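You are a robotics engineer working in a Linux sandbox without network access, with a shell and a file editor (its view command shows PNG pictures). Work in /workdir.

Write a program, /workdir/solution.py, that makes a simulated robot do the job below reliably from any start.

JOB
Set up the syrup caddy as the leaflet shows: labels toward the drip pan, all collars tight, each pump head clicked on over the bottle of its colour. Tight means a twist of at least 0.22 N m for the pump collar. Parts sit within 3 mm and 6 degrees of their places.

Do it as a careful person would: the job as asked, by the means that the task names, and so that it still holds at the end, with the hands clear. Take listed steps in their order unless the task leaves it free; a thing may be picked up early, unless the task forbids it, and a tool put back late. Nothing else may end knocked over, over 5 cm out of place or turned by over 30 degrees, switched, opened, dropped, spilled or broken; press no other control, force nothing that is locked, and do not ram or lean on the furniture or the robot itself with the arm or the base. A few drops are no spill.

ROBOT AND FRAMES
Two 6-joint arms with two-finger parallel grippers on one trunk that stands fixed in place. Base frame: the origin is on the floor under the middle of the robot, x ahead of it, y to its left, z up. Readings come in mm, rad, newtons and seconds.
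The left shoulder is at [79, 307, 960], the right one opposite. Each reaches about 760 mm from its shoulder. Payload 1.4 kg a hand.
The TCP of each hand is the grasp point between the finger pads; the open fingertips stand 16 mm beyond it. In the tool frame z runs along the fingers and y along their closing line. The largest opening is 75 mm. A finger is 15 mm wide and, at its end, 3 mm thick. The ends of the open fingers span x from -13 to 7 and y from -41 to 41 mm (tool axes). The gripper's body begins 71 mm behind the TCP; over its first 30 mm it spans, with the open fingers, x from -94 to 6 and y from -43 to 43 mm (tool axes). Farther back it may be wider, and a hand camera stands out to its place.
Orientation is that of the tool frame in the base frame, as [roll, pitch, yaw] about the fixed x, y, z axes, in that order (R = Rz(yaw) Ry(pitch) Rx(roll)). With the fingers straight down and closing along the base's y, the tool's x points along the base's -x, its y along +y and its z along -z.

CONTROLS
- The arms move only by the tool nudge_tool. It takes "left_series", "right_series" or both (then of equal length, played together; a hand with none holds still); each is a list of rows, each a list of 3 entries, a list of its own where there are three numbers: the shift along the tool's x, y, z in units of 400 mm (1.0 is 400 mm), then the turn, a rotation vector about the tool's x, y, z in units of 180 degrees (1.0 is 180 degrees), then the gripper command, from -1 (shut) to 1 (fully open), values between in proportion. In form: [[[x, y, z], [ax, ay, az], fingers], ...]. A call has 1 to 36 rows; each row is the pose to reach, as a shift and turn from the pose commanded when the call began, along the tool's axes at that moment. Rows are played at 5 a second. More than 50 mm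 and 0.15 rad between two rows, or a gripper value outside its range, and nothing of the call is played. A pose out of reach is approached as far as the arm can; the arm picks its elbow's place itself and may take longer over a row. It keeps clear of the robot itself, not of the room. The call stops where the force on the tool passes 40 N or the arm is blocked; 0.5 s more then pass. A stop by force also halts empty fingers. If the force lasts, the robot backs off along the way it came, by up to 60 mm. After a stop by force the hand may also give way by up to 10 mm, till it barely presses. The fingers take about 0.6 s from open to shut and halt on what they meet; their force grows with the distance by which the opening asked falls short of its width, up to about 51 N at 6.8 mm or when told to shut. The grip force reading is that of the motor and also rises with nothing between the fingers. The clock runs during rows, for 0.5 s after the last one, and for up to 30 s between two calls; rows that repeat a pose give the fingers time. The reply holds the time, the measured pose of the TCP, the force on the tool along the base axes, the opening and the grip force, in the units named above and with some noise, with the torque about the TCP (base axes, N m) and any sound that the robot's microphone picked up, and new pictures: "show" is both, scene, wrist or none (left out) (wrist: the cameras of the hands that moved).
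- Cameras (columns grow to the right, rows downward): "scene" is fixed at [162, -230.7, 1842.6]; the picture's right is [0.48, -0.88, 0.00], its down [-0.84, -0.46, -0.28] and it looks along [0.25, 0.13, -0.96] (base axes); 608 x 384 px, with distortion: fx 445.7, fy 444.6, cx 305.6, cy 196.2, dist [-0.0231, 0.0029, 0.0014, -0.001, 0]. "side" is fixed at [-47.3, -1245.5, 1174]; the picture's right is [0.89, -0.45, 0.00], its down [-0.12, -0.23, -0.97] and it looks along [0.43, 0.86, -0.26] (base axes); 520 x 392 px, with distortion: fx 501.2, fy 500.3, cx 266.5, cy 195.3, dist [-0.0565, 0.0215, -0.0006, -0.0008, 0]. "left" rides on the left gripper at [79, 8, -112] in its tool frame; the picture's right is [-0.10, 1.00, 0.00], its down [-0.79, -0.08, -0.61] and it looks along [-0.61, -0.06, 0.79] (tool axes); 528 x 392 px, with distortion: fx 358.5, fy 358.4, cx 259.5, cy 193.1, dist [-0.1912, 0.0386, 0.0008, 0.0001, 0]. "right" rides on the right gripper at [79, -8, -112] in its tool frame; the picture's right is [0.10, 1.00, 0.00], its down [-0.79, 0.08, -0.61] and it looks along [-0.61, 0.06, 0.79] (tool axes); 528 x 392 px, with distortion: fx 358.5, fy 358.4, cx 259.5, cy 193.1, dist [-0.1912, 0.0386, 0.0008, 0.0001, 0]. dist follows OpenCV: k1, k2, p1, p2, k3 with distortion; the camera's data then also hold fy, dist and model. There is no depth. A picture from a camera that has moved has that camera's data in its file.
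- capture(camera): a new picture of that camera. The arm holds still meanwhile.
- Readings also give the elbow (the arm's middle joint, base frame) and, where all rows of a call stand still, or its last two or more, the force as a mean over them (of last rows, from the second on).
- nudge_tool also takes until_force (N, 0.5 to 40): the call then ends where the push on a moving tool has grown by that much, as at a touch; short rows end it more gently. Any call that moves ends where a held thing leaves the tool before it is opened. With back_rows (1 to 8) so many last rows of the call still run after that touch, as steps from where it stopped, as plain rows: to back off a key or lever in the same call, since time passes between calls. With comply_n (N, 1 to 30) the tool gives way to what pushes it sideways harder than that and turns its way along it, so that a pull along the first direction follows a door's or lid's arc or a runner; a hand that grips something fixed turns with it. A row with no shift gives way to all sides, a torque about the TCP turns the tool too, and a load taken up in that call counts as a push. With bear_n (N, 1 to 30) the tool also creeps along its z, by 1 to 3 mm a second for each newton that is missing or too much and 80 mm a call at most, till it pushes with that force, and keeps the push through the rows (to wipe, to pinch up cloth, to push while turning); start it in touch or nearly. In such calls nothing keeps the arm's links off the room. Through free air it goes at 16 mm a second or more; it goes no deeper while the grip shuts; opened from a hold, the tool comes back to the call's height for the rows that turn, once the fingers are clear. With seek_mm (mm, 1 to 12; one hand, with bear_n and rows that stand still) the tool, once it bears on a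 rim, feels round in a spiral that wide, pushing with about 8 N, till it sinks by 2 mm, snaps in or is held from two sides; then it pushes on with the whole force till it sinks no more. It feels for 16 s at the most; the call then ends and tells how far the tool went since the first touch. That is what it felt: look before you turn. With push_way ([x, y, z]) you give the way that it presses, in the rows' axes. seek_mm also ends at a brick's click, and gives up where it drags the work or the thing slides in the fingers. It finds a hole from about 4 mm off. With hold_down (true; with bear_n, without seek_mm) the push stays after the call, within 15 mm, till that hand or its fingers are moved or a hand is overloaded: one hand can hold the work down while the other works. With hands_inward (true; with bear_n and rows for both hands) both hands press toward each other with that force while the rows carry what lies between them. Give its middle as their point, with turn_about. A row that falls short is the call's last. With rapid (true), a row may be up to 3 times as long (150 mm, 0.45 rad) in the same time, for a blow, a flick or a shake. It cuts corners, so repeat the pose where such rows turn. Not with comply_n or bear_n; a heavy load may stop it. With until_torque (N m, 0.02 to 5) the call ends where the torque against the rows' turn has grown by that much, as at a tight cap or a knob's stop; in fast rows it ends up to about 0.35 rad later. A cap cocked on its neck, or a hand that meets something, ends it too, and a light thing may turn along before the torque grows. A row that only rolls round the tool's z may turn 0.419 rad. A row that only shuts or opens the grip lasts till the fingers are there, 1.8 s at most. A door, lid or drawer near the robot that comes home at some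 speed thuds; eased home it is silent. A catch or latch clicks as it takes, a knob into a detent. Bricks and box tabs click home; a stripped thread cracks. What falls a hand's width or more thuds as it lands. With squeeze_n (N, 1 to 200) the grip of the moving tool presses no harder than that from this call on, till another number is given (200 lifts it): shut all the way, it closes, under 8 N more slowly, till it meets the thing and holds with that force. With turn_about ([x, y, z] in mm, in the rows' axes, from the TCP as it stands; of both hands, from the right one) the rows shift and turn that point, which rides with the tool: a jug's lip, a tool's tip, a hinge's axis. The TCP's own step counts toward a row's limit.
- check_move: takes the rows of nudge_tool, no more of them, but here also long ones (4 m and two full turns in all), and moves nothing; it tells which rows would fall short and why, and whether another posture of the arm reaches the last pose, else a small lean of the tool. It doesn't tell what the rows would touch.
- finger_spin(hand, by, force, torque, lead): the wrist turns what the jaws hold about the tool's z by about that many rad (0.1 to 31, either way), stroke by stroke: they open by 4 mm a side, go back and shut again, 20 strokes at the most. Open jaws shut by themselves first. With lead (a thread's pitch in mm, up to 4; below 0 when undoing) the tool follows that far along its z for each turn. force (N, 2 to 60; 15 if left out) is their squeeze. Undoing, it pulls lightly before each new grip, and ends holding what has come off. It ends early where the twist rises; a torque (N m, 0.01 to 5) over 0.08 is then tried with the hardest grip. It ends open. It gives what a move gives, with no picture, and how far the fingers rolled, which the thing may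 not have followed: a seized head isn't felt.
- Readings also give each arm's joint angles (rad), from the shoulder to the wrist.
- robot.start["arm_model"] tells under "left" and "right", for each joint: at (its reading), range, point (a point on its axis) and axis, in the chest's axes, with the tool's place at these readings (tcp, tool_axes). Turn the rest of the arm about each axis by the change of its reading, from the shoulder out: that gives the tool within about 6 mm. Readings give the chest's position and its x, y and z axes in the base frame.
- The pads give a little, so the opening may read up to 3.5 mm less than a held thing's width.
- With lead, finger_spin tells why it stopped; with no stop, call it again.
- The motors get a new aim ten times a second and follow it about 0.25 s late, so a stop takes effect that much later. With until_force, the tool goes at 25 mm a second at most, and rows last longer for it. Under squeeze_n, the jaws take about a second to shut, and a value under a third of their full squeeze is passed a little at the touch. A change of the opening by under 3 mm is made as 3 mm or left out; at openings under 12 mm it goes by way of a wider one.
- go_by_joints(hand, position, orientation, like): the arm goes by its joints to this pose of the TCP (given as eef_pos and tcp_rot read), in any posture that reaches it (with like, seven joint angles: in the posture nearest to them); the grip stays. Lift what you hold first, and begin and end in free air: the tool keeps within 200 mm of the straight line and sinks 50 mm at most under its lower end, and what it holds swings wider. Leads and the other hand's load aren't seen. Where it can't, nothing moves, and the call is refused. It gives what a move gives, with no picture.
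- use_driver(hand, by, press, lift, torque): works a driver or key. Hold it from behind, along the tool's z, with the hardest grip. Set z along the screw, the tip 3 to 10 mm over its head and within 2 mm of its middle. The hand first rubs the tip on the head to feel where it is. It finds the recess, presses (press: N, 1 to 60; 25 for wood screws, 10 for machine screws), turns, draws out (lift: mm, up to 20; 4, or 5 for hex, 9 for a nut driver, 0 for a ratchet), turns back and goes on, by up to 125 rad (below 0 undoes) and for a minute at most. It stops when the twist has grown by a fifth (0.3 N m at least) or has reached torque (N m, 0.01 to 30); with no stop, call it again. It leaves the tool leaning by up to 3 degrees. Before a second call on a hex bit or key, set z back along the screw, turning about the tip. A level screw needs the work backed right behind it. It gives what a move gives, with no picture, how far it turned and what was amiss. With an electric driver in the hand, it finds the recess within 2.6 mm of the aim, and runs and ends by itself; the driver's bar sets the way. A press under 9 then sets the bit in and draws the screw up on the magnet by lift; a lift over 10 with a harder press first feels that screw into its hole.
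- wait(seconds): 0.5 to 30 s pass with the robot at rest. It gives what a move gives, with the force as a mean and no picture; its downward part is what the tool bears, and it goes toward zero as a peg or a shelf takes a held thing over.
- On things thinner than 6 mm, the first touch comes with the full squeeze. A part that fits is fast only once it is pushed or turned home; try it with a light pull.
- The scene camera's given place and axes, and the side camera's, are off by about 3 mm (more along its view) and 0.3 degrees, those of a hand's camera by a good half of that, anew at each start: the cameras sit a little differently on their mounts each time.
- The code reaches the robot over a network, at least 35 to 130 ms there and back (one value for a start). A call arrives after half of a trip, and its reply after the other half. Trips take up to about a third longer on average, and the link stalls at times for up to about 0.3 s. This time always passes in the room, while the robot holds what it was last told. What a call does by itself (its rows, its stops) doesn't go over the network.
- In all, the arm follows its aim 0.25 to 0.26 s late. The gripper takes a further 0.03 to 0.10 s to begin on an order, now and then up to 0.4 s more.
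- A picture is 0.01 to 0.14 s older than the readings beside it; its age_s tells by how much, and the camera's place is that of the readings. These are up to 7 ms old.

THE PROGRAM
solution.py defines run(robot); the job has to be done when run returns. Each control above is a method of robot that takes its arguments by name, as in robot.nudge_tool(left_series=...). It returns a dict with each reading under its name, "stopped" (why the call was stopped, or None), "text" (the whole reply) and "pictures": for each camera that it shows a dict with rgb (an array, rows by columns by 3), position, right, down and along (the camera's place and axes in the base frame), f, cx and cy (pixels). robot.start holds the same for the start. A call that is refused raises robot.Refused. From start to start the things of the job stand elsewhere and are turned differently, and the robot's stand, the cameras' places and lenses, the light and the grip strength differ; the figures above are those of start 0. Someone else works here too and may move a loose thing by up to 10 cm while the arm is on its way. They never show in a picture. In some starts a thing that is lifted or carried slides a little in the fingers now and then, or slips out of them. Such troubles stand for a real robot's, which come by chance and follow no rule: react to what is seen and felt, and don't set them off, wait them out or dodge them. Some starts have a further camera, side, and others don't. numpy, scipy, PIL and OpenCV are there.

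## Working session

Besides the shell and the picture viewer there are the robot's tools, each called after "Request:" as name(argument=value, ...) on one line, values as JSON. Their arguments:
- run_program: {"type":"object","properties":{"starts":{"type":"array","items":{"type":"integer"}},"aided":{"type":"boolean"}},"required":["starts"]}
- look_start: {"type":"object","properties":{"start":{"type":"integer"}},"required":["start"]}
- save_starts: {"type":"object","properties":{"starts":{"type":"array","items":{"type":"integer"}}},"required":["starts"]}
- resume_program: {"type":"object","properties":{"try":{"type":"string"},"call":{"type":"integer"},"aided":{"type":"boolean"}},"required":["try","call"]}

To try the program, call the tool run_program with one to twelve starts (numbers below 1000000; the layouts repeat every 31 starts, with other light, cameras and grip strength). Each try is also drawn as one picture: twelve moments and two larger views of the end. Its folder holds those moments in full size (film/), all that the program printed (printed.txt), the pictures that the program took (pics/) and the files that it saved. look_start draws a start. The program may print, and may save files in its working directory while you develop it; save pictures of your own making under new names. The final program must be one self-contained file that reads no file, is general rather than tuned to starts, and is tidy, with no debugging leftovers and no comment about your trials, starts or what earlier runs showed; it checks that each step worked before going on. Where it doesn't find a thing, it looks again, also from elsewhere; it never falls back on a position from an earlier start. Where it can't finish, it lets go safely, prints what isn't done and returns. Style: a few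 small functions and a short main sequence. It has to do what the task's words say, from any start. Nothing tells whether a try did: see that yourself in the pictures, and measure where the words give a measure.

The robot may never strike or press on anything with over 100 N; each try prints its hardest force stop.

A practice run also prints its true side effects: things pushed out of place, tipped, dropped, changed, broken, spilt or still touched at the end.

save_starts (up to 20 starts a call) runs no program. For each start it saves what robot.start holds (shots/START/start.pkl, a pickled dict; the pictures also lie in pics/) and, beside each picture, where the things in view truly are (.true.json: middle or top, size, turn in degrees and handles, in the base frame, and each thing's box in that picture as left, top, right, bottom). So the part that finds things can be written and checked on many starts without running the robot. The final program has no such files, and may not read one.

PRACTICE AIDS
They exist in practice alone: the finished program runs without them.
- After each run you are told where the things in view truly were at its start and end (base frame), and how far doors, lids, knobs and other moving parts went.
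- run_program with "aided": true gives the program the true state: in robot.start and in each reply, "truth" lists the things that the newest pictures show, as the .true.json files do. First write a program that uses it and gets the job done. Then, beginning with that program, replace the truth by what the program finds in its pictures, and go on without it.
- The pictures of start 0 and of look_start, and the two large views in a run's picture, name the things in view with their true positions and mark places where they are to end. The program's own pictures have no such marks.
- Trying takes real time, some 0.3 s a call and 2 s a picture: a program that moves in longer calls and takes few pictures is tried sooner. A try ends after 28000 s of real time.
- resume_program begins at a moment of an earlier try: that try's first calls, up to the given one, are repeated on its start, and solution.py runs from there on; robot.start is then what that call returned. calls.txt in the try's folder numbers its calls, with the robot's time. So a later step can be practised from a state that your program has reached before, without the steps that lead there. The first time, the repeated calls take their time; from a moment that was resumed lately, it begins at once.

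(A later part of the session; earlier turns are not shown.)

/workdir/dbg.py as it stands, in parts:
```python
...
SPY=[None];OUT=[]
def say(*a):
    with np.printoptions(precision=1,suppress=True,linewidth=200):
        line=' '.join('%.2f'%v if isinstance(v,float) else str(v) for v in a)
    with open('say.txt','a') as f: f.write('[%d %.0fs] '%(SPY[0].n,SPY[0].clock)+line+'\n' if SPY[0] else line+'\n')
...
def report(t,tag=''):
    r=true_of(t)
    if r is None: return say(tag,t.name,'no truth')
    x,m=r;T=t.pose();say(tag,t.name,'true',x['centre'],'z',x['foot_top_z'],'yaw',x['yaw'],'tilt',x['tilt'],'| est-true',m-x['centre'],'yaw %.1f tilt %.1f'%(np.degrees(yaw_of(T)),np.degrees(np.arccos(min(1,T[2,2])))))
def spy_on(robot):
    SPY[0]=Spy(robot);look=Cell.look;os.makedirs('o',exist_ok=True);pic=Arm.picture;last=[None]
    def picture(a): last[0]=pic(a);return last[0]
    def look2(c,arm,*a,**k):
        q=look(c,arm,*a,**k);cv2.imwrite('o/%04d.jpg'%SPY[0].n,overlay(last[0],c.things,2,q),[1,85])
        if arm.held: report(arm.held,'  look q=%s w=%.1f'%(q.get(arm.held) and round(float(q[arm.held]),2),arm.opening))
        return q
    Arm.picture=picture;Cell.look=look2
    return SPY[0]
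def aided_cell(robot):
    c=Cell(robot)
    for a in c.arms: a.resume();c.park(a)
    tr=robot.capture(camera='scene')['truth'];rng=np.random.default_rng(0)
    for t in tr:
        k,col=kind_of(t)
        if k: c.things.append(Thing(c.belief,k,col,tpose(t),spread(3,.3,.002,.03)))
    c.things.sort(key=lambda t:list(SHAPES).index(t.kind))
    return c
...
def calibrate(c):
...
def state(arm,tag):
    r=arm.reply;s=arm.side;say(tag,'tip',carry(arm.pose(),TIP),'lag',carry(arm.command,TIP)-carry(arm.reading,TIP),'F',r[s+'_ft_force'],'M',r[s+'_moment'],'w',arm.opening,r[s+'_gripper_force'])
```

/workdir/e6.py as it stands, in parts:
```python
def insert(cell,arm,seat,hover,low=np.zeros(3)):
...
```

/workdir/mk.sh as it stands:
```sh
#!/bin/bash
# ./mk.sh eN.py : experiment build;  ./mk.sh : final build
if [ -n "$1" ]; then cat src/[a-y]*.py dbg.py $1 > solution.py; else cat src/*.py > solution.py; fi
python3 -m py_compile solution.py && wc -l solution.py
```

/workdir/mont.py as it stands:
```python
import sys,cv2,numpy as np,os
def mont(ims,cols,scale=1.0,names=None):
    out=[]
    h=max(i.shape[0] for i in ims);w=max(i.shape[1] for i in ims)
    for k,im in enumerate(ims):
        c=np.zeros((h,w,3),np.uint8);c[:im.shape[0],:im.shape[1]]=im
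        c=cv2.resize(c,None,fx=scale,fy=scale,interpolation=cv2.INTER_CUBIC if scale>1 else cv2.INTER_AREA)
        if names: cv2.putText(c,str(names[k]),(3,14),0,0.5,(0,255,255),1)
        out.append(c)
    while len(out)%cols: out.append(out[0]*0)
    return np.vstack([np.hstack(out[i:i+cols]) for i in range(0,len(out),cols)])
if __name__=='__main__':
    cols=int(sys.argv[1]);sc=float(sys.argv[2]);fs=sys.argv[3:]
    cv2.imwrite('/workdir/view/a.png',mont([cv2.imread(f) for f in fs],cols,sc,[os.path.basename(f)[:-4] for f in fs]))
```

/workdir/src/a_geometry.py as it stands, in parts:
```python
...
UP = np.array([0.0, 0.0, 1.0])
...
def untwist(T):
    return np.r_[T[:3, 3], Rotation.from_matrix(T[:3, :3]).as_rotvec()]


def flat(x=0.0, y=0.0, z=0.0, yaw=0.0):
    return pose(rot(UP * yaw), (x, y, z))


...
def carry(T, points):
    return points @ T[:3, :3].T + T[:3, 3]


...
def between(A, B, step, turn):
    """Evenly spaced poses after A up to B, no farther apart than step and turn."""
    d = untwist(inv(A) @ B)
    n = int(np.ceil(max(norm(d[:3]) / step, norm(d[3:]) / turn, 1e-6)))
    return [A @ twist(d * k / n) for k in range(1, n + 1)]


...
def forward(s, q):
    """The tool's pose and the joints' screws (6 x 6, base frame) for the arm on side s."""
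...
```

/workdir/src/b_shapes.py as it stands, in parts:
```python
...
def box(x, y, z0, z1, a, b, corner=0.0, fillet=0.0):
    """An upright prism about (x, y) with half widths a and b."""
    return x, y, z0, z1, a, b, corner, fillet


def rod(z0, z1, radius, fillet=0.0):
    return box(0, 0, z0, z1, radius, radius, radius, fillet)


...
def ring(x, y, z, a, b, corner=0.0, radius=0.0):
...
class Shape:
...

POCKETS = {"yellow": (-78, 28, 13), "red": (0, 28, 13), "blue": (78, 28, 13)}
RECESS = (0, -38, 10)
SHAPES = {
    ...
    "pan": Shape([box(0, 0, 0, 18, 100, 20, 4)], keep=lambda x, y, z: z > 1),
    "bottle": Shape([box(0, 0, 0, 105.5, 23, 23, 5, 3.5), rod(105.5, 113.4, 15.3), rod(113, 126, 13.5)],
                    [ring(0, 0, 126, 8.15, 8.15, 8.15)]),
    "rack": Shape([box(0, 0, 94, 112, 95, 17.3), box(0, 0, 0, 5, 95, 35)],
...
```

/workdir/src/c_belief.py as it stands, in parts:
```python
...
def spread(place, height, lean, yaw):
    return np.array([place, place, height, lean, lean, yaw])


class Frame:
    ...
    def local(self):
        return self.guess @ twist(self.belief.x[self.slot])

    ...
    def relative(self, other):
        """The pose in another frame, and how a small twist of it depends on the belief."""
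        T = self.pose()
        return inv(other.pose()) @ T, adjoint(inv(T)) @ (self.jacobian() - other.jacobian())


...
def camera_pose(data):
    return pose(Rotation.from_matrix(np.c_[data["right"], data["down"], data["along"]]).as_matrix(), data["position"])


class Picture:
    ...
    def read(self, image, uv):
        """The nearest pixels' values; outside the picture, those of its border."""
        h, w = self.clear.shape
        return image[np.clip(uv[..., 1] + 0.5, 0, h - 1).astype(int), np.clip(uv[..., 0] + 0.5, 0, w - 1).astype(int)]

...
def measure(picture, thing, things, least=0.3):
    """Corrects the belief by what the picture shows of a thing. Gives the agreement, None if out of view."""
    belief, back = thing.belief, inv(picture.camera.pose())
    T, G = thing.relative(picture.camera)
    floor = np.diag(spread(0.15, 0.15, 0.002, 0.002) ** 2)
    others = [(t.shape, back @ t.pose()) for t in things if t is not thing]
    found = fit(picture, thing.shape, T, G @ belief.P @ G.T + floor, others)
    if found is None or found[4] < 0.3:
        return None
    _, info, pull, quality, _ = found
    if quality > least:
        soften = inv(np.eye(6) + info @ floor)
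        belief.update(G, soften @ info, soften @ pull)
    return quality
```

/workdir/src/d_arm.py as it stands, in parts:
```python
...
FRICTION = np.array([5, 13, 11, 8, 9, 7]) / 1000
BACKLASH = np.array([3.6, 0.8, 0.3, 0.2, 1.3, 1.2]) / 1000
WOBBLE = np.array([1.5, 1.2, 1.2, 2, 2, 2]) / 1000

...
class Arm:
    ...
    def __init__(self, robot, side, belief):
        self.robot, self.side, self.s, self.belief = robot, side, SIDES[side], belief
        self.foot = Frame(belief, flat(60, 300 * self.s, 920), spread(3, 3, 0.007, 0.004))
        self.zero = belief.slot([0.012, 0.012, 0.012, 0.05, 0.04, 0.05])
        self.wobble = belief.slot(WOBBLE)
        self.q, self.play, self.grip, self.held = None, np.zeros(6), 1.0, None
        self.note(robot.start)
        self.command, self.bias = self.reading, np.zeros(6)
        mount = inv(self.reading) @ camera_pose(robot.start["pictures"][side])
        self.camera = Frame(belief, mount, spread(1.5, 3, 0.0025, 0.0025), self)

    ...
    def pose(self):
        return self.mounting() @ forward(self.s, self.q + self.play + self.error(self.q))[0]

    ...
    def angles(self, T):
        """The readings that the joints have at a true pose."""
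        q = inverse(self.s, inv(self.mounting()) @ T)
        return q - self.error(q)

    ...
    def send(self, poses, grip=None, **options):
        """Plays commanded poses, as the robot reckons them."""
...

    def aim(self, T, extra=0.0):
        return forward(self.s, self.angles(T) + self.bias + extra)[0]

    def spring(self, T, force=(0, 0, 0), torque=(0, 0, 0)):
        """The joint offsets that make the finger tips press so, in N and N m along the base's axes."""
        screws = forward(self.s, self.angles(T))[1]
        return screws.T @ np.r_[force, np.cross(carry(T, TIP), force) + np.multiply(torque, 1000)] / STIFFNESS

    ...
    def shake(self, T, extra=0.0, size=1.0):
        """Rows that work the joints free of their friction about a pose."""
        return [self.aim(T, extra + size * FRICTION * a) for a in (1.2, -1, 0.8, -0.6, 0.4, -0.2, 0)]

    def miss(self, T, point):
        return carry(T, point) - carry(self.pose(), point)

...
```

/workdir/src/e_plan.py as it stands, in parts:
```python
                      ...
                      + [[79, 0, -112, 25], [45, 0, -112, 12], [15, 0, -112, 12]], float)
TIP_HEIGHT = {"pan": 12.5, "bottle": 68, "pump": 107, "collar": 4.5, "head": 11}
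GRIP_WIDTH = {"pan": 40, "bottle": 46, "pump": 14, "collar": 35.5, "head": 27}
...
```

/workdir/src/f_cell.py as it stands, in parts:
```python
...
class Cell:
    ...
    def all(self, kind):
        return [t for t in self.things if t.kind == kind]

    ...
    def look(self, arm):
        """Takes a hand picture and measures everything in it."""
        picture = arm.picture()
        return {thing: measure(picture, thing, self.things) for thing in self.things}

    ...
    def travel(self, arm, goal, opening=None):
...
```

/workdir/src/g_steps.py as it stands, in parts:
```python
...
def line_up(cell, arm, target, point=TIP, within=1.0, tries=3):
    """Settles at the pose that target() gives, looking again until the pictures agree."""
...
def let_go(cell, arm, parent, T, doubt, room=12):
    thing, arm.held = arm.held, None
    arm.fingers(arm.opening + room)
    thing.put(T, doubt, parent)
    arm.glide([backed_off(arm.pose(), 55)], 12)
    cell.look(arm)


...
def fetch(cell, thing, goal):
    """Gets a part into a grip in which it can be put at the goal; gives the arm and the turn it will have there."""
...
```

Request:
run_program(starts=[28], aided=true)

```text
start 28: the program ran to its end; ended at 439 s after 244 calls; force stops 0; side effects: none; picture: runs/011_start28/film.png
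truly, at the start (base frame, mm): syrup caddy middle [452.0, -165.0, 761.0], turned -101.0 degrees; yellow syrup bottle middle [260.0, 124.0, 803.0], turned 38.0 degrees; syrup pump middle [330.0, -351.0, 819.0], turned -94.0 degrees; red syrup bottle middle [485.0, 303.0, 803.0], turned 131.0 degrees; syrup pump middle [390.0, -356.0, 819.0], turned -94.0 degrees; blue syrup bottle middle [493.0, 60.0, 803.0], turned -4.0 degrees; syrup pump middle [449.0, -360.0, 819.0], turned -94.0 degrees; steel drip pan middle [294.0, -121.0, 749.0], turned 92.0 degrees; pump collar middle [221.0, 222.0, 748.0], turned 0.0 degrees; yellow pump head middle [388.0, 135.0, 752.0], turned -104.0 degrees; pump collar middle [377.0, 37.0, 748.0], turned 34.0 degrees; red pump head middle [216.0, -49.0, 752.0], turned 165.0 degrees; pump collar middle [498.0, 129.0, 748.0], turned 16.0 degrees; blue pump head middle [294.0, 277.0, 752.0], turned -84.0 degrees; white welcome box right lid wing middle [294.0, 462.0, 741.0], turned to 0.0 degrees (shut 90.0, open 0.0); pump rack middle [390.0, -356.0, 796.0], turned -4.0 degrees
truly, at the end (base frame, mm): syrup caddy middle [452.0, -165.0, 761.0], turned -101.0 degrees; yellow syrup bottle middle [494.0, -94.0, 815.0], turned -100.0 degrees; syrup pump middle [330.0, -351.0, 819.0], turned -94.0 degrees; red syrup bottle middle [480.0, -169.0, 815.0], turned -101.0 degrees; syrup pump middle [390.0, -356.0, 819.0], turned -94.0 degrees; blue syrup bottle middle [466.0, -246.0, 815.0], turned -101.0 degrees; syrup pump middle [449.0, -360.0, 819.0], turned -94.0 degrees; steel drip pan middle [415.0, -155.0, 765.0], turned 79.0 degrees; pump collar middle [221.0, 222.0, 748.0], turned 0.0 degrees; yellow pump head middle [388.0,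 135.0, 752.0], turned -104.0 degrees; pump collar middle [377.0, 37.0, 748.0], turned 34.0 degrees; red pump head middle [216.0, -49.0, 752.0], turned 165.0 degrees; pump collar middle [498.0, 129.0, 748.0], turned 16.0 degrees; blue pump head middle [294.0, 277.0, 752.0], turned -84.0 degrees; pump rack middle [390.0, -356.0, 796.0], turned -4.0 degrees; syrup caddy leaflet middle [654.0, -225.0, 873.0], turned -90.0 degrees
truly, parts that move: white welcome box right lid wing turns from 90 (shut) to 0 (open) degrees: 0 at the start, 0 to 0 on the way, 0 at the end; white welcome box right back ear turns from 90 (shut) to 0 (open) degrees: 0 at the start, 0 to 0 on the way, 0 at the end; white welcome box lid flap turns from 90 (shut) to 0 (open) degrees: 0 at the start, 0 to 0 on the way, 0 at the end; white welcome box left lid wing turns from 90 (shut) to 0 (open) degrees: 0 at the start, 0 to 0 on the way, 0 at the end
```

```bash
cd /workdir && cut -c1-220 runs/011_start28/say.txt | head -75
```

```text
[11 16s] left [ 16.2  -1.9   0.7 -45.8  22.3 -60.4]
[18 28s] right [-0.3 -3.6 -1.8 -4.7 17.  31.1]
[18 28s] move pan right True tilt 10.00 yaws [92. 79.] [ 415. -158.  750.]
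[28 43s]   look q=0.81 w=39.4 pan true [294.0, -121.0, 749.0] z [740.0, 758.0] yaw 92.00 tilt 0 | est-true [ 0.3  0.5 -1.3] yaw 91.5 tilt 1.0
[30 45s]   look q=0.83 w=39.4 pan true [291.0, -124.0, 766.0] z [756.0, 776.0] yaw 92.00 tilt 1 | est-true [-0.1  0.4 -1.4] yaw 91.5 tilt 0.9
[32 48s]   look q=0.81 w=39.4 pan true [414.0, -156.0, 790.0] z [780.0, 800.0] yaw 80.00 tilt 0 | est-true [-0.1  0.2 -1.4] yaw 79.5 tilt 0.7
[37 57s]   look q=0.87 w=39.4 pan true [415.0, -158.0, 773.0] z [762.0, 784.0] yaw 79.00 tilt 1 | est-true [-1.1 -0.2 -0.4] yaw 79.4 tilt 0.5
[42 66s]   look q=0.81 w=39.4 pan true [413.0, -160.0, 772.0] z [761.0, 784.0] yaw 79.00 tilt 1 | est-true [-0.9  0.2 -0.3] yaw 79.1 tilt 0.6
[47 74s]   look q=0.88 w=39.4 pan true [415.0, -159.0, 773.0] z [762.0, 784.0] yaw 79.00 tilt 1 | est-true [-1.3 -0.3 -0.4] yaw 79.4 tilt 0.4
[52 83s]   look q=0.85 w=39.4 pan true [415.0, -157.0, 774.0] z [764.0, 785.0] yaw 79.00 tilt 1 | est-true [ 0.  -2.  -0.2] yaw 79.1 tilt 0.1
[52 83s] hover miss [-0.7 -0.1 14.9 -0.   0.  -0.2]
[53 86s] down [ 2.8 -5.3  8.5 -1.1 -0.7 -0.2]
[53 86s] down tip [ 420.9 -157.1  771. ] lag [ 0.1 -0.3 -7.4] F [0.4, 0.3, 4.7] M [0.01, 0.06, 0.03] w 39.40 25.60
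[54 86s]   look q=0.9 w=39.4 pan true [420.0, -154.0, 768.0] z [758.0, 778.0] yaw 79.00 tilt 1 | est-true [-0.2 -1.5 -0.9] yaw 79.3 tilt 1.1
[57 91s]   look q=0.88 w=39.4 pan true [416.0, -157.0, 772.0] z [763.0, 782.0] yaw 79.00 tilt 0 | est-true [-0.9 -1.   0.1] yaw 79.2 tilt 0.2
[57 91s] hover miss [ 0.3  0.  13.2  0.1  0.1 -0. ]
[58 95s] down [ 3.1 -4.3  8.5 -0.9 -0.6 -0. ]
[58 95s] down tip [ 420.  -156.7  770.9] lag [ 0.9  0.7 -5.6] F [0.9, 1.0, 4.7] M [-0.03, 0.04, 0.02] w 39.40 26.00
[59 95s]   look q=0.88 w=39.4 pan true [420.0, -155.0, 768.0] z [758.0, 778.0] yaw 79.00 tilt 1 | est-true [-0.7 -0.7 -0.4] yaw 79.2 tilt 0.9
[64 104s]   look q=0.84 w=39.4 pan true [413.0, -158.0, 773.0] z [764.0, 782.0] yaw 79.00 tilt 0 | est-true [ 0.  -1.1 -0.1] yaw 79.1 tilt 0.1
[69 112s]   look q=0.87 w=39.4 pan true [415.0, -157.0, 774.0] z [764.0, 784.0] yaw 80.00 tilt 0 | est-true [ 0.1 -0.4  0.1] yaw 79.5 tilt 0.2
[74 121s]   look q=0.88 w=39.4 pan true [414.0, -160.0, 771.0] z [762.0, 781.0] yaw 79.00 tilt 0 | est-true [-0.7  0.1  0.4] yaw 79.2 tilt 0.6
[79 129s]   look q=0.88 w=39.4 pan true [415.0, -159.0, 773.0] z [764.0, 782.0] yaw 79.00 tilt 0 | est-true [-0.2 -0.6 -0.5] yaw 79.1 tilt 0.1
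[79 129s] hover miss [-1.3  0.1 13.7  0.1  0.1 -0.1]
[80 133s] down [ 2.1 -4.8  8.6 -0.8 -0.5 -0.1]
[80 133s] down tip [ 420.2 -157.9  770.9] lag [ 1.   0.8 -6.3] F [-1.0, -0.2, 5.3] M [0.01, 0.07, 0.01] w 39.40 26.10
[81 133s]   look q=0.9 w=39.4 pan true [420.0, -156.0, 768.0] z [758.0, 778.0] yaw 79.00 tilt 1 | est-true [-0.6 -0.4 -0.3] yaw 79.2 tilt 0.9
[84 137s]  pan true [415.0, -155.0, 765.0] z [752.0, 777.0] yaw 79.00 tilt 2 | est-true [-0.2 -3.5 -4.3] yaw 79.0 tilt 0.2
[84 137s]  caddy true [452.0, -165.0, 761.0] z [740.0, 782.0] yaw -101.00 tilt 0 | est-true [ 0.4 -0.5 -0.2] yaw -100.8 tilt 0.1
[84 137s] move yellow bottle right True tilt 20.00 yaws [128. -11.] [495. -94. 753.]
[94 154s]   look q=0.44 w=43.9 yellow bottle true [260.0, 124.0, 803.0] z [740.0, 866.0] yaw 38.00 tilt 0 | est-true [-1.3  1.9 -2.1] yaw 37.0 tilt 0.4
[96 155s]   look q=0.45 w=43.9 yellow bottle true [256.0, 116.0, 809.0] z [745.0, 873.0] yaw 38.00 tilt 2 | est-true [-1.5  1.9 -2.3] yaw 37.1 tilt 2.7
[98 163s]   look q=0.47 w=43.9 yellow bottle true [484.0, -90.0, 863.0] z [800.0, 927.0] yaw -100.00 tilt 1 | est-true [ 4.1 -1.2 -3.3] yaw -99.8 tilt 1.6
[103 172s]   look q=0.52 w=43.9 yellow bottle true [489.0, -96.0, 848.0] z [784.0, 911.0] yaw -101.00 tilt 1 | est-true [ 3.8  0.3 -3.1] yaw -100.9 tilt 0.8
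[108 180s]   look q=0.49 w=43.9 yellow bottle true [491.0, -93.0, 854.0] z [791.0, 918.0] yaw -101.00 tilt 1 | est-true [ 4.5 -2.5 -1.8] yaw -101.1 tilt 0.1
[110 183s]   look q=0.48 w=43.9 yellow bottle true [490.0, -92.0, 852.0] z [789.0, 916.0] yaw -100.00 tilt 1 | est-true [ 5.  -2.3 -1.8] yaw -100.9 tilt 0.2
[110 183s] hover miss [-0.   0.5 34.5  0.2  0.  -0.1]
[111 188s] down [ 0.7  3.  -1.   0.8 -0.1 -0.2]
[111 188s] down tip [493.1 -94.7 821.3] lag [6.  4.9 9.7] F [1.1, 0.5, -2.1] M [0.02, 0.04, -0.02] w 43.90 35.60
[112 188s]   look q=0.35 w=43.9 yellow bottle true [492.0, -93.0, 817.0] z [753.0, 881.0] yaw -101.00 tilt 2 | est-true [ 4.1 -1.7 -3. ] yaw -101.1 tilt 0.8
[115 191s]  yellow bottle true [494.0, -94.0, 815.0] z [752.0, 878.0] yaw -100.00 tilt 0 | est-true [ 0.5 -0.8 -0.1] yaw -101.0 tilt 0.2
[115 191s]  caddy true [452.0, -165.0, 761.0] z [740.0, 782.0] yaw -101.00 tilt 0 | est-true [ 0.5 -0.7 -0.2] yaw -100.8 tilt 0.1
[115 191s] move red bottle left False tilt 20.00 yaws [ 41. -90.] [320. -40. 740.]
[126 212s]   look q=0.52 w=43.9 red bottle true [485.0, 303.0, 803.0] z [740.0, 866.0] yaw 131.00 tilt 0 | est-true [ 6.8  0.9 -4.7] yaw 131.1 tilt 0.4
[128 214s]   look q=0.5 w=43.9 red bottle true [474.0, 303.0, 807.0] z [742.0, 871.0] yaw 131.00 tilt 3 | est-true [ 6.4  1.  -5.4] yaw 131.1 tilt 3.3
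[130 221s]   look q=0.49 w=43.9 red bottle true [318.0, -29.0, 827.0] z [764.0, 891.0] yaw 1.00 tilt 1 | est-true [ 1.1 -4.  -6. ] yaw 0.9 tilt 1.3
[138 236s] move red bottle right True tilt 20.00 yaws [ 90. -11.] [ 480. -171.  753.]
[150 263s]   look q=0.44 w=43.9 red bottle true [318.0, -37.0, 803.0] z [740.0, 866.0] yaw 1.00 tilt 0 | est-true [ 0.3  1.6 -2.3] yaw 0.0 tilt 1.2
[152 265s]   look q=0.43 w=43.9 red bottle true [311.0, -44.0, 813.0] z [749.0, 877.0] yaw 1.00 tilt 2 | est-true [-0.2  2.  -2.7] yaw 0.2 tilt 3.5
[154 271s]   look q=0.42 w=43.9 red bottle true [464.0, -165.0, 859.0] z [796.0, 923.0] yaw -99.00 tilt 1 | est-true [ 4.1 -1.8 -2.4] yaw -99.9 tilt 2.2
[159 280s]   look q=0.44 w=43.9 red bottle true [475.0, -171.0, 848.0] z [785.0, 912.0] yaw -101.00 tilt 1 | est-true [ 3.7 -2.3 -2.3] yaw -101.1 tilt 0.6
[164 289s]   look q=0.47 w=43.9 red bottle true [476.0, -168.0, 853.0] z [789.0, 917.0] yaw -100.00 tilt 2 | est-true [ 4.5 -2.5 -2.6] yaw -100.7 tilt 0.1
[166 291s]   look q=0.47 w=43.9 red bottle true [476.0, -169.0, 852.0] z [788.0, 916.0] yaw -100.00 tilt 2 | est-true [ 4.  -1.5 -2.9] yaw -100.8 tilt 0.1
[166 291s] hover miss [-0.6  0.1 33.2  0.   0.1  0. ]
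[167 296s] down [-0.6  3.1  2.3  0.7  0.2 -0.1]
[167 296s] down tip [ 478.1 -170.8  824.5] lag [7.5 4.  8.5] F [-1.0, 0.6, -2.2] M [-0.03, 0.03, -0.03] w 43.90 35.20
[168 296s]   look q=0.33 w=43.9 red bottle true [478.0, -169.0, 820.0] z [756.0, 884.0] yaw -100.00 tilt 2 | est-true [ 4.1 -1.7 -2.4] yaw -101.0 tilt 0.7
[171 300s]  red bottle true [480.0, -169.0, 815.0] z [752.0, 878.0] yaw -101.00 tilt 0 | est-true [ 0.4 -1.5 -0.3] yaw -100.8 tilt 0.2
[171 300s]  caddy true [452.0, -165.0, 761.0] z [740.0, 782.0] yaw -101.00 tilt 0 | est-true [ 0.5 -0.9 -0.1] yaw -100.8 tilt 0.1
[171 300s] move blue bottle left False tilt 20.00 yaws [ -4. -60.] [320. -40. 740.]
[184 329s]   look q=0.42 w=43.9 blue bottle true [493.0, 61.0, 803.0] z [740.0, 866.0] yaw -4.00 tilt 0 | est-true [ 4.5 -1.7 -1.7] yaw -4.4 tilt 0.5
[186 331s]   look q=0.44 w=43.9 blue bottle true [485.0, 65.0, 812.0] z [747.0, 876.0] yaw -4.00 tilt 2 | est-true [ 4.8 -1.  -2.5] yaw -4.5 tilt 3.1
[188 336s]   look q=0.49 w=43.9 blue bottle true [316.0, -30.0, 829.0] z [766.0, 892.0] yaw -59.00 tilt 0 | est-true [ 2.8 -3.2 -2.5] yaw -58.9 tilt 1.3
[196 350s] move blue bottle right True tilt 20.00 yaws [ 29. -11.] [ 465. -248.  753.]
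[207 374s]   look q=0.46 w=43.9 blue bottle true [317.0, -39.0, 803.0] z [740.0, 866.0] yaw -60.00 tilt 0 | est-true [ 1.8  2.9 -1.5] yaw -61.0 tilt 0.3
[209 375s]   look q=0.42 w=43.9 blue bottle true [309.0, -47.0, 813.0] z [749.0, 877.0] yaw -60.00 tilt 3 | est-true [ 2.6  1.9 -2.2] yaw -61.3 tilt 2.5
[211 380s]   look q=0.44 w=43.9 blue bottle true [451.0, -247.0, 857.0] z [793.0, 921.0] yaw -100.00 tilt 2 | est-true [ 4.9 -1.4 -1.9] yaw -100.3 tilt 2.0
[216 389s]   look q=0.49 w=43.9 blue bottle true [460.0, -246.0, 849.0] z [785.0, 912.0] yaw -100.00 tilt 1 | est-true [ 4.4 -1.7 -2.5] yaw -100.9 tilt 0.5
[220 396s]   look q=0.46 w=43.9 blue bottle true [461.0, -246.0, 852.0] z [789.0, 915.0] yaw -101.00 tilt 0 | est-true [ 4.3 -2.2 -2.3] yaw -101.0 tilt 0.2
[220 396s] hover miss [ 0.3  0.2 33.7  0.1  0.1 -0.1]
[221 401s] down [-1.5  4.7  3.7  1.1  0.4 -0. ]
[221 401s] down tip [ 465.9 -247.7  828. ] lag [6.4 1.1 5.6] F [-0.2, 0.6, -1.9] M [0.02, 0.02, -0.04] w 43.90 35.60
[222 401s]   look q=0.45 w=43.9 blue bottle true [464.0, -246.0, 821.0] z [758.0, 885.0] yaw -101.00 tilt 1 | est-true [ 5.2 -1.8 -1.4] yaw -101.0 tilt 1.1
[227 410s]   look q=0.46 w=43.9 blue bottle true [463.0, -246.0, 855.0] z [792.0, 918.0] yaw -101.00 tilt 1 | est-true [ 5.2 -2.3 -1.9] yaw -101.0 tilt 0.6
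[232 419s]   look q=0.48 w=43.9 blue bottle true [459.0, -246.0, 849.0] z [786.0, 913.0] yaw -101.00 tilt 1 | est-true [ 4.7 -1.8 -1.8] yaw -101.0 tilt 0.4
```

View /workdir/runs/011_start28/film.png

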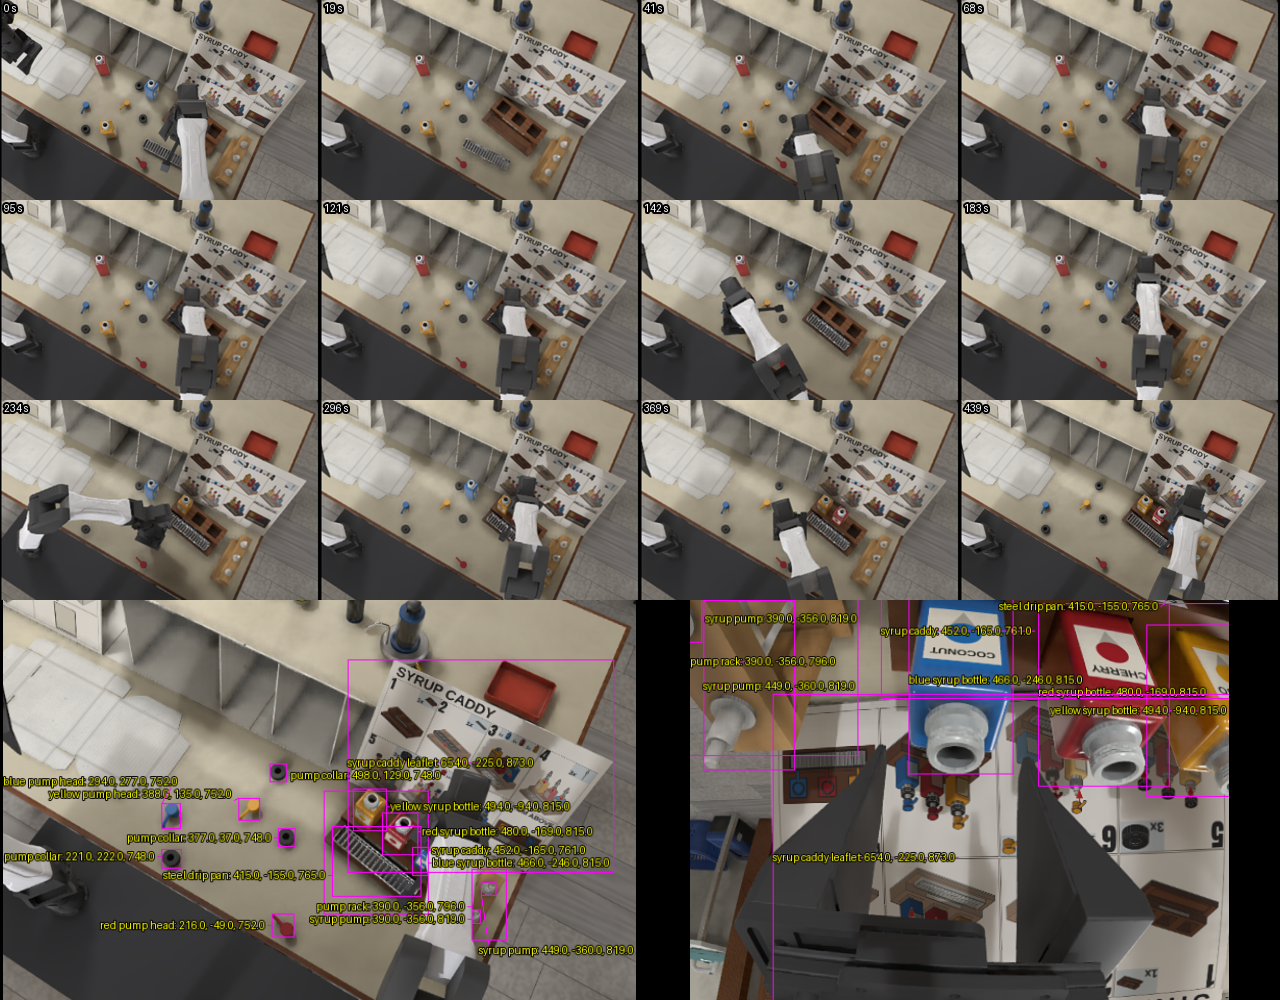

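```bash
cd /workdir/runs/011_start28 && ls o | tr '\n' ' ' && python3 /workdir/mont.py 2 0.75 o/0052.jpg o/0091.jpg o/0110.jpg o/0166.jpg
```

```text
0007.jpg 0009.jpg 0011.jpg 0014.jpg 0016.jpg 0018.jpg 0021.jpg 0025.jpg 0028.jpg 0030.jpg 0032.jpg 0037.jpg 0042.jpg 0047.jpg 0052.jpg 0054.jpg 0057.jpg 0059.jpg 0064.jpg 0069.jpg 0074.jpg 0079.jpg 0081.jpg 0084.jpg 0087.jpg 0091.jpg 0094.jpg 0096.jpg 0098.jpg 0103.jpg 0108.jpg 0110.jpg 0112.jpg 0115.jpg 0119.jpg 0122.jpg 0126.jpg 0128.jpg 0130.jpg 0138.jpg 0142.jpg 0146.jpg 0150.jpg 0152.jpg 0154.jpg 0159.jpg 0164.jpg 0166.jpg 0168.jpg 0171.jpg 0175.jpg 0178.jpg 0184.jpg 0186.jpg 0188.jpg 0196.jpg 0200.jpg 0204.jpg 0207.jpg 0209.jpg 0211.jpg 0216.jpg 0220.jpg 0222.jpg 0227.jpg 0232.jpg 0237.jpg 0239.jpg 0241.jpg 0244.jpg 
```

View /workdir/view/a.png

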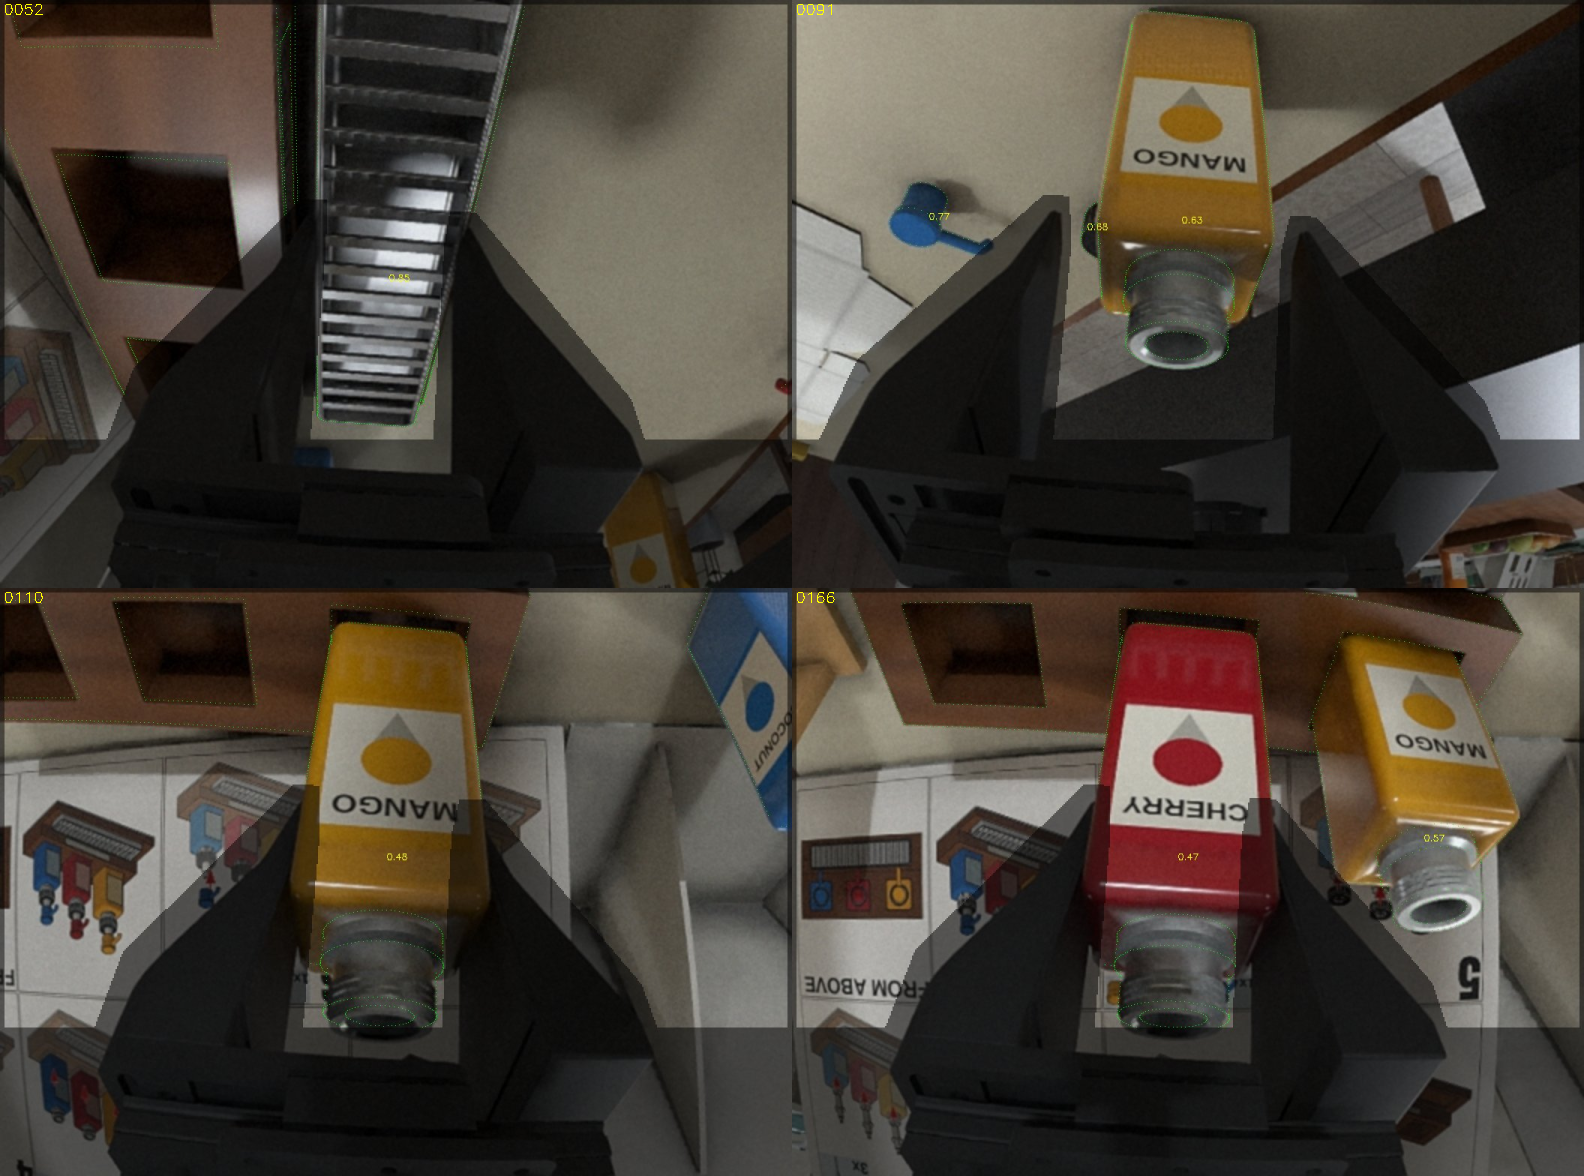

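```bash
cd /workdir/runs/011_start28 && ls pics | head -8; df -h /workdir | tail -1; ls pics/*.png | sed -n '22,40p' | tr '\n' ' '; cat $(ls pics/*right.json | head -1); python3 - <<'E'
import cv2,glob,sys
sys.path.insert(0,'/workdir')
from mont import mont
import numpy as np
fs=sorted(glob.glob('pics/*.png'))
ims=[]
for i,(x,y) in ((27,(195,125)),(35,(200,180)),(-1,(185,60))):
    im=cv2.imread(fs[i])[y:y+140,x:x+140][::-1,::-1];ims.append((255*(cv2.resize(im,None,fx=4,fy=4,interpolation=cv2.INTER_CUBIC)/255)**.7).astype(np.uint8))
cv2.imwrite('/workdir/view/a.png',mont(ims,3))
E
```

```text
000_left.json
000_left.png
000_right.json
000_right.png
000_scene.json
000_scene.png
000_side.json
000_side.png
/dev/vda        252G  1.9G   80G   3% /
pics/071_right.png pics/074_right.png pics/080_right.png pics/086_right.png pics/093_right.png pics/099_right.png pics/101_right.png pics/105_right.png pics/109_right.png pics/113_right.png pics/117_right.png pics/119_right.png pics/122_right.png pics/128_right.png pics/133_right.png pics/136_right.png pics/138_right.png pics/141_right.png pics/146_left.png {"position": [218.6, -160.1, 1093.5], "right": [-0.1009, 0.9948, 0.0141], "down": [0.7839, 0.0708, 0.6169], "along": [0.6127, 0.0732, -0.7868], "f": 358.5, "cx": 259.5, "cy": 193.1, "fy": 358.4, "dist": [-0.1912, 0.0386, 0.0008, 0.0001, 0], "model": "radial", "age_s": 0.025}
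```

View /workdir/view/a.png

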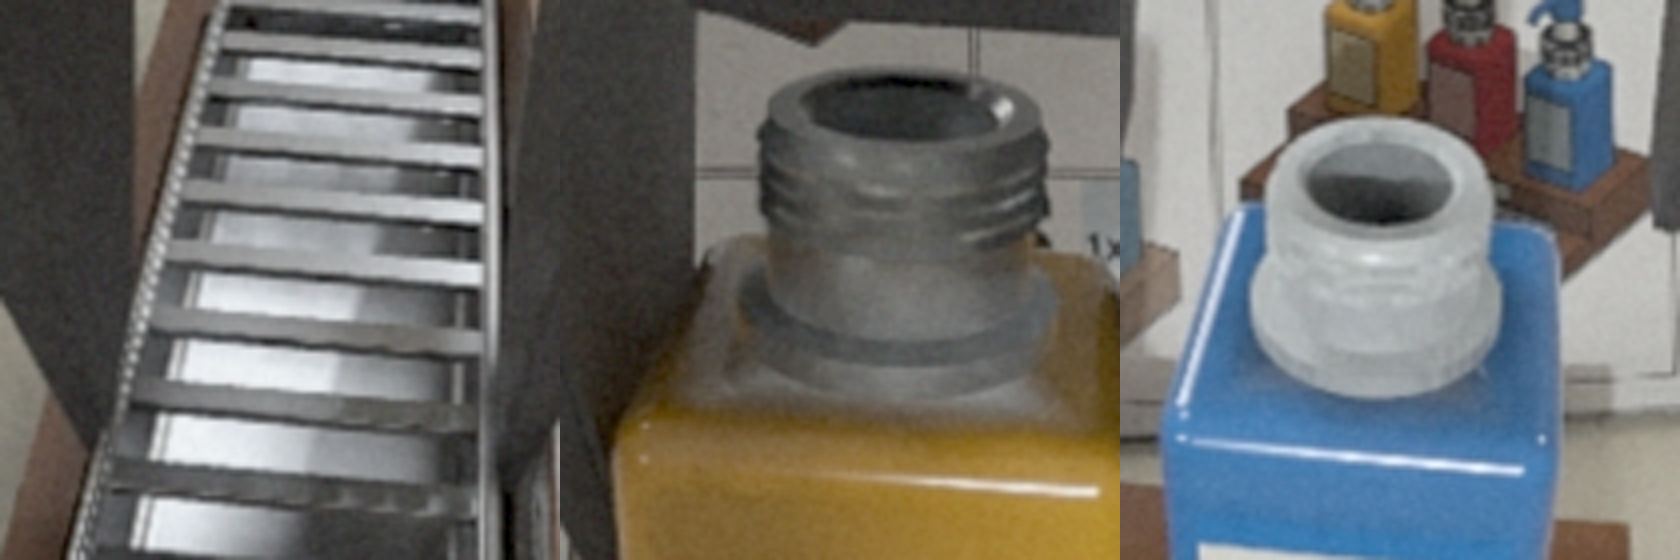

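```bash
cd /workdir && tail -3 runs/011_start28/calls.txt | cut -c1-200 && python3 - <<'E'
s=open('src/d_arm.py').read()
s=s.replace('''        mount = inv(self.reading) @ camera_pose(robot.start["pictures"][side])
''','''        mount = inv(self.reading) @ camera_pose(robot.start["pictures"][side])
''')
s=s.replace('''    def aim(self, T, extra=0.0):
        return forward(self.s, self.angles(T) + self.bias + extra)[0]
''','''    def aim(self, T, extra=0.0):
        """The command that brings the tool and its load to a true pose, with extra on the joints."""
        if self.held:
            extra = extra + self.spring(T, UP * WEIGHT.get(self.held.kind, 0))
        return forward(self.s, self.angles(T) + self.bias + extra)[0]
''')
s=s.replace('''    def miss(self, T, point):''','''    def creep(self, A, B, step=1.5, extra=0.0):
        """Goes slowly and straight between true poses; a tremble keeps the joints' friction from bending the way."""
        path = between(A, B, step, 0.02)
        rows = [self.aim(T, extra + FRICTION * (-1) ** (len(path) - k)) for k, T in enumerate(path)]
        self.send(rows + self.shake(B, extra))

    def miss(self, T, point):''')
s=s.replace("WOBBLE = np","WEIGHT = {\"bottle\": 2.2, \"pan\": 0.8}\nWOBBLE = np")
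open('src/d_arm.py','w').write(s)
s=open('src/b_shapes.py').read()
s=s.replace("(-78, 28, 13)","(-78, 28, 12)").replace("(0, 28, 13)","(0, 28, 12)").replace("(78, 28, 13)","(78, 28, 12)").replace("(0, -38, 10)","(0, -38, 12)")
s=s.replace('''Shape([box(0, 0, 0, 105.5, 23, 23, 5, 3.5), rod(105.5, 113.4, 15.3), rod(113, 126, 13.5)],
                    [ring(0, 0, 126, 8.15, 8.15, 8.15)]),''','''Shape([box(0, 0, 0, 105.5, 23, 23, 4, 4), rod(105.5, 109, 15.3), rod(109, 126, 12.7)],
                    [ring(0, 0, 126, 9, 9, 9)]),''')
open('src/b_shapes.py','w').write(s)
s=open('src/c_belief.py').read()
s=s.replace("if found is None or found[4] < 0.3:","if found is None or found[4] < (0.1 if thing.kind == \"caddy\" else 0.3):")
open('src/c_belief.py','w').write(s)
s=open('src/e_plan.py').read()
s=s.replace('"pan": 12.5','"pan": 11')
open('src/e_plan.py','w').write(s)
s=open('dbg.py').read()
s=s.replace('''        q=look(c,arm,*a,**k);''','''        pre=snapshot(c,arm);q=look(c,arm,*a,**k);pickle.dump(dict(pre=pre,post=snapshot(c,arm,False),data=last[0].data,truth=SPY[0].truth,q=[q.get(t) for t in c.things]),open('o/%04d.pkl'%SPY[0].n,'wb'))
        ''')
s=s.replace("def spy_on","""def snapshot(c,arm,full=True):
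    d=dict(side=arm.side,opening=arm.opening,tool=arm.pose(),cam=arm.camera.pose(),mount=arm.camera.local(),things=[(t.kind,t.colour,t.pose(),t is arm.held) for t in c.things])
    if full: d['S']=[(lambda G:G@c.belief.P@G.T)(t.relative(arm.camera)[1]) for t in c.things]
    return d
def spy_on""")
s=s.replace("    c=Cell(robot)\n","""    if len(robot.start.get('pictures',{}))<3:
        robot.start=dict(robot.wait(seconds=.5));robot.start['pictures']={k:robot.capture(camera=k)['pictures'][k] for k in('left','right','scene')}
    c=Cell(robot)
""")
s=s.replace("spread(3,.3,.002,.03)))","spread(3,.3,.002,.03) if t['foot_top_z'][0]<741 else spread(2,1,.01,.03)))")
open('dbg.py','w').write(s)
E
cat > e7.py <<'E'
def insert(cell,arm,seat,stages,low=np.zeros(3)):
    thing=arm.held
    target=lambda h: seat()@flat(z=h)@inv(thing.local())
    cell.travel(arm,target(stages[0]+8));cell.look(arm)
    for h0,h1 in zip(stages,stages[1:]):
        line_up(cell,arm,lambda:target(h0),carry(thing.local(),low),.9,3)
        say('hover',h0,untwist(inv(seat())@thing.pose())*[1,1,1,57,57,57])
        arm.creep(target(h0),target(h1),1.5 if h0-h1<40 else 3);d=untwist(inv(seat())@thing.pose())*[1,1,1,57,57,57];say('down',h1,d);state(arm,'down');cell.look(arm)
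def run(robot):
    robot=spy_on(robot);c=aided_cell(robot);calibrate(c);caddy=c.all('caddy')[0]
    bs=c.all('bottle');ps=sorted(c.all('pump'),key=lambda t:t.pose()[0,3])
    for b,p in zip(bs,ps):
        P=flat(z=26)
        arm,turn=fetch(c,p,lambda:b.pose()@P)
        insert(c,arm,lambda:b.pose()@P@turn,[106,40,-4])
        let_go(c,arm,b,P,spread(.7,1.5,.01,.01));report(p);report(b)
    b=bs[1];k=c.all('collar')[1];P=flat(z=120)
    arm,turn=fetch(c,k,lambda:b.pose()@P)
    insert(c,arm,lambda:b.pose()@P@turn,[45,32,-10])
    let_go(c,arm,b,P,spread(.7,4,.01,.01));report(k);report(b)
E
./mk.sh e7.py
```

```text
242 436.8 s nudge_tool
243 438.6 s nudge_tool
244 438.7 s capture
994 solution.py
```

Request:
resume_program(try="011_start28", call=243, aided=true)

```text
start 28: the program ran to its end; ended at 706 s after 153 calls; force stops 0; side effects: none; picture: runs/012_start28/film.png
truly, at the start (base frame, mm): syrup caddy middle [452.0, -165.0, 761.0], turned -101.0 degrees; yellow syrup bottle middle [260.0, 124.0, 803.0], turned 38.0 degrees; syrup pump middle [330.0, -351.0, 819.0], turned -94.0 degrees; red syrup bottle middle [485.0, 303.0, 803.0], turned 131.0 degrees; syrup pump middle [390.0, -356.0, 819.0], turned -94.0 degrees; blue syrup bottle middle [493.0, 60.0, 803.0], turned -4.0 degrees; syrup pump middle [449.0, -360.0, 819.0], turned -94.0 degrees; steel drip pan middle [294.0, -121.0, 749.0], turned 92.0 degrees; pump collar middle [221.0, 222.0, 748.0], turned 0.0 degrees; yellow pump head middle [388.0, 135.0, 752.0], turned -104.0 degrees; pump collar middle [377.0, 37.0, 748.0], turned 34.0 degrees; red pump head middle [216.0, -49.0, 752.0], turned 165.0 degrees; pump collar middle [498.0, 129.0, 748.0], turned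 16.0 degrees; blue pump head middle [294.0, 277.0, 752.0], turned -84.0 degrees; white welcome box right lid wing middle [294.0, 462.0, 741.0], turned to 0.0 degrees (shut 90.0, open 0.0); pump rack middle [390.0, -356.0, 796.0], turned -4.0 degrees
truly, at the end (base frame, mm): syrup caddy middle [452.0, -165.0, 761.0], turned -101.0 degrees; yellow syrup bottle middle [495.0, -93.0, 815.0], turned -101.0 degrees; syrup pump middle [496.0, -93.0, 845.0], turned -72.0 degrees; red syrup bottle middle [481.0, -170.0, 815.0], turned -100.0 degrees; syrup pump middle [480.0, -170.0, 845.0], turned -74.0 degrees; blue syrup bottle middle [466.0, -246.0, 815.0], turned -100.0 degrees; syrup pump middle [466.0, -246.0, 845.0], turned -87.0 degrees; steel drip pan middle [415.0, -155.0, 765.0], turned 79.0 degrees; pump collar middle [221.0, 222.0, 748.0], turned 0.0 degrees; yellow pump head middle [388.0, 135.0, 752.0], turned -104.0 degrees; pump collar middle [481.0, -170.0, 882.0], turned 5.0 degrees; red pump head middle [216.0, -49.0, 752.0], turned 165.0 degrees; pump collar middle [498.0, 129.0, 748.0], turned 16.0 degrees; blue pump head middle [294.0, 277.0, 752.0], turned -84.0 degrees; syrup caddy leaflet middle [654.0, -225.0, 873.0], turned -90.0 degrees; pump rack middle [387.0, -355.0, 796.0], turned -4.0 degrees
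truly, parts that move: white welcome box right lid wing turns from 90 (shut) to 0 (open) degrees: 0 at the start, 0 to 0 on the way, 0 at the end; white welcome box right back ear turns from 90 (shut) to 0 (open) degrees: 0 at the start, 0 to 0 on the way, 0 at the end; white welcome box lid flap turns from 90 (shut) to 0 (open) degrees: 0 at the start, 0 to 0 on the way, 0 at the end; white welcome box left lid wing turns from 90 (shut) to 0 (open) degrees: 0 at the start, 0 to 0 on the way, 0 at the end
```

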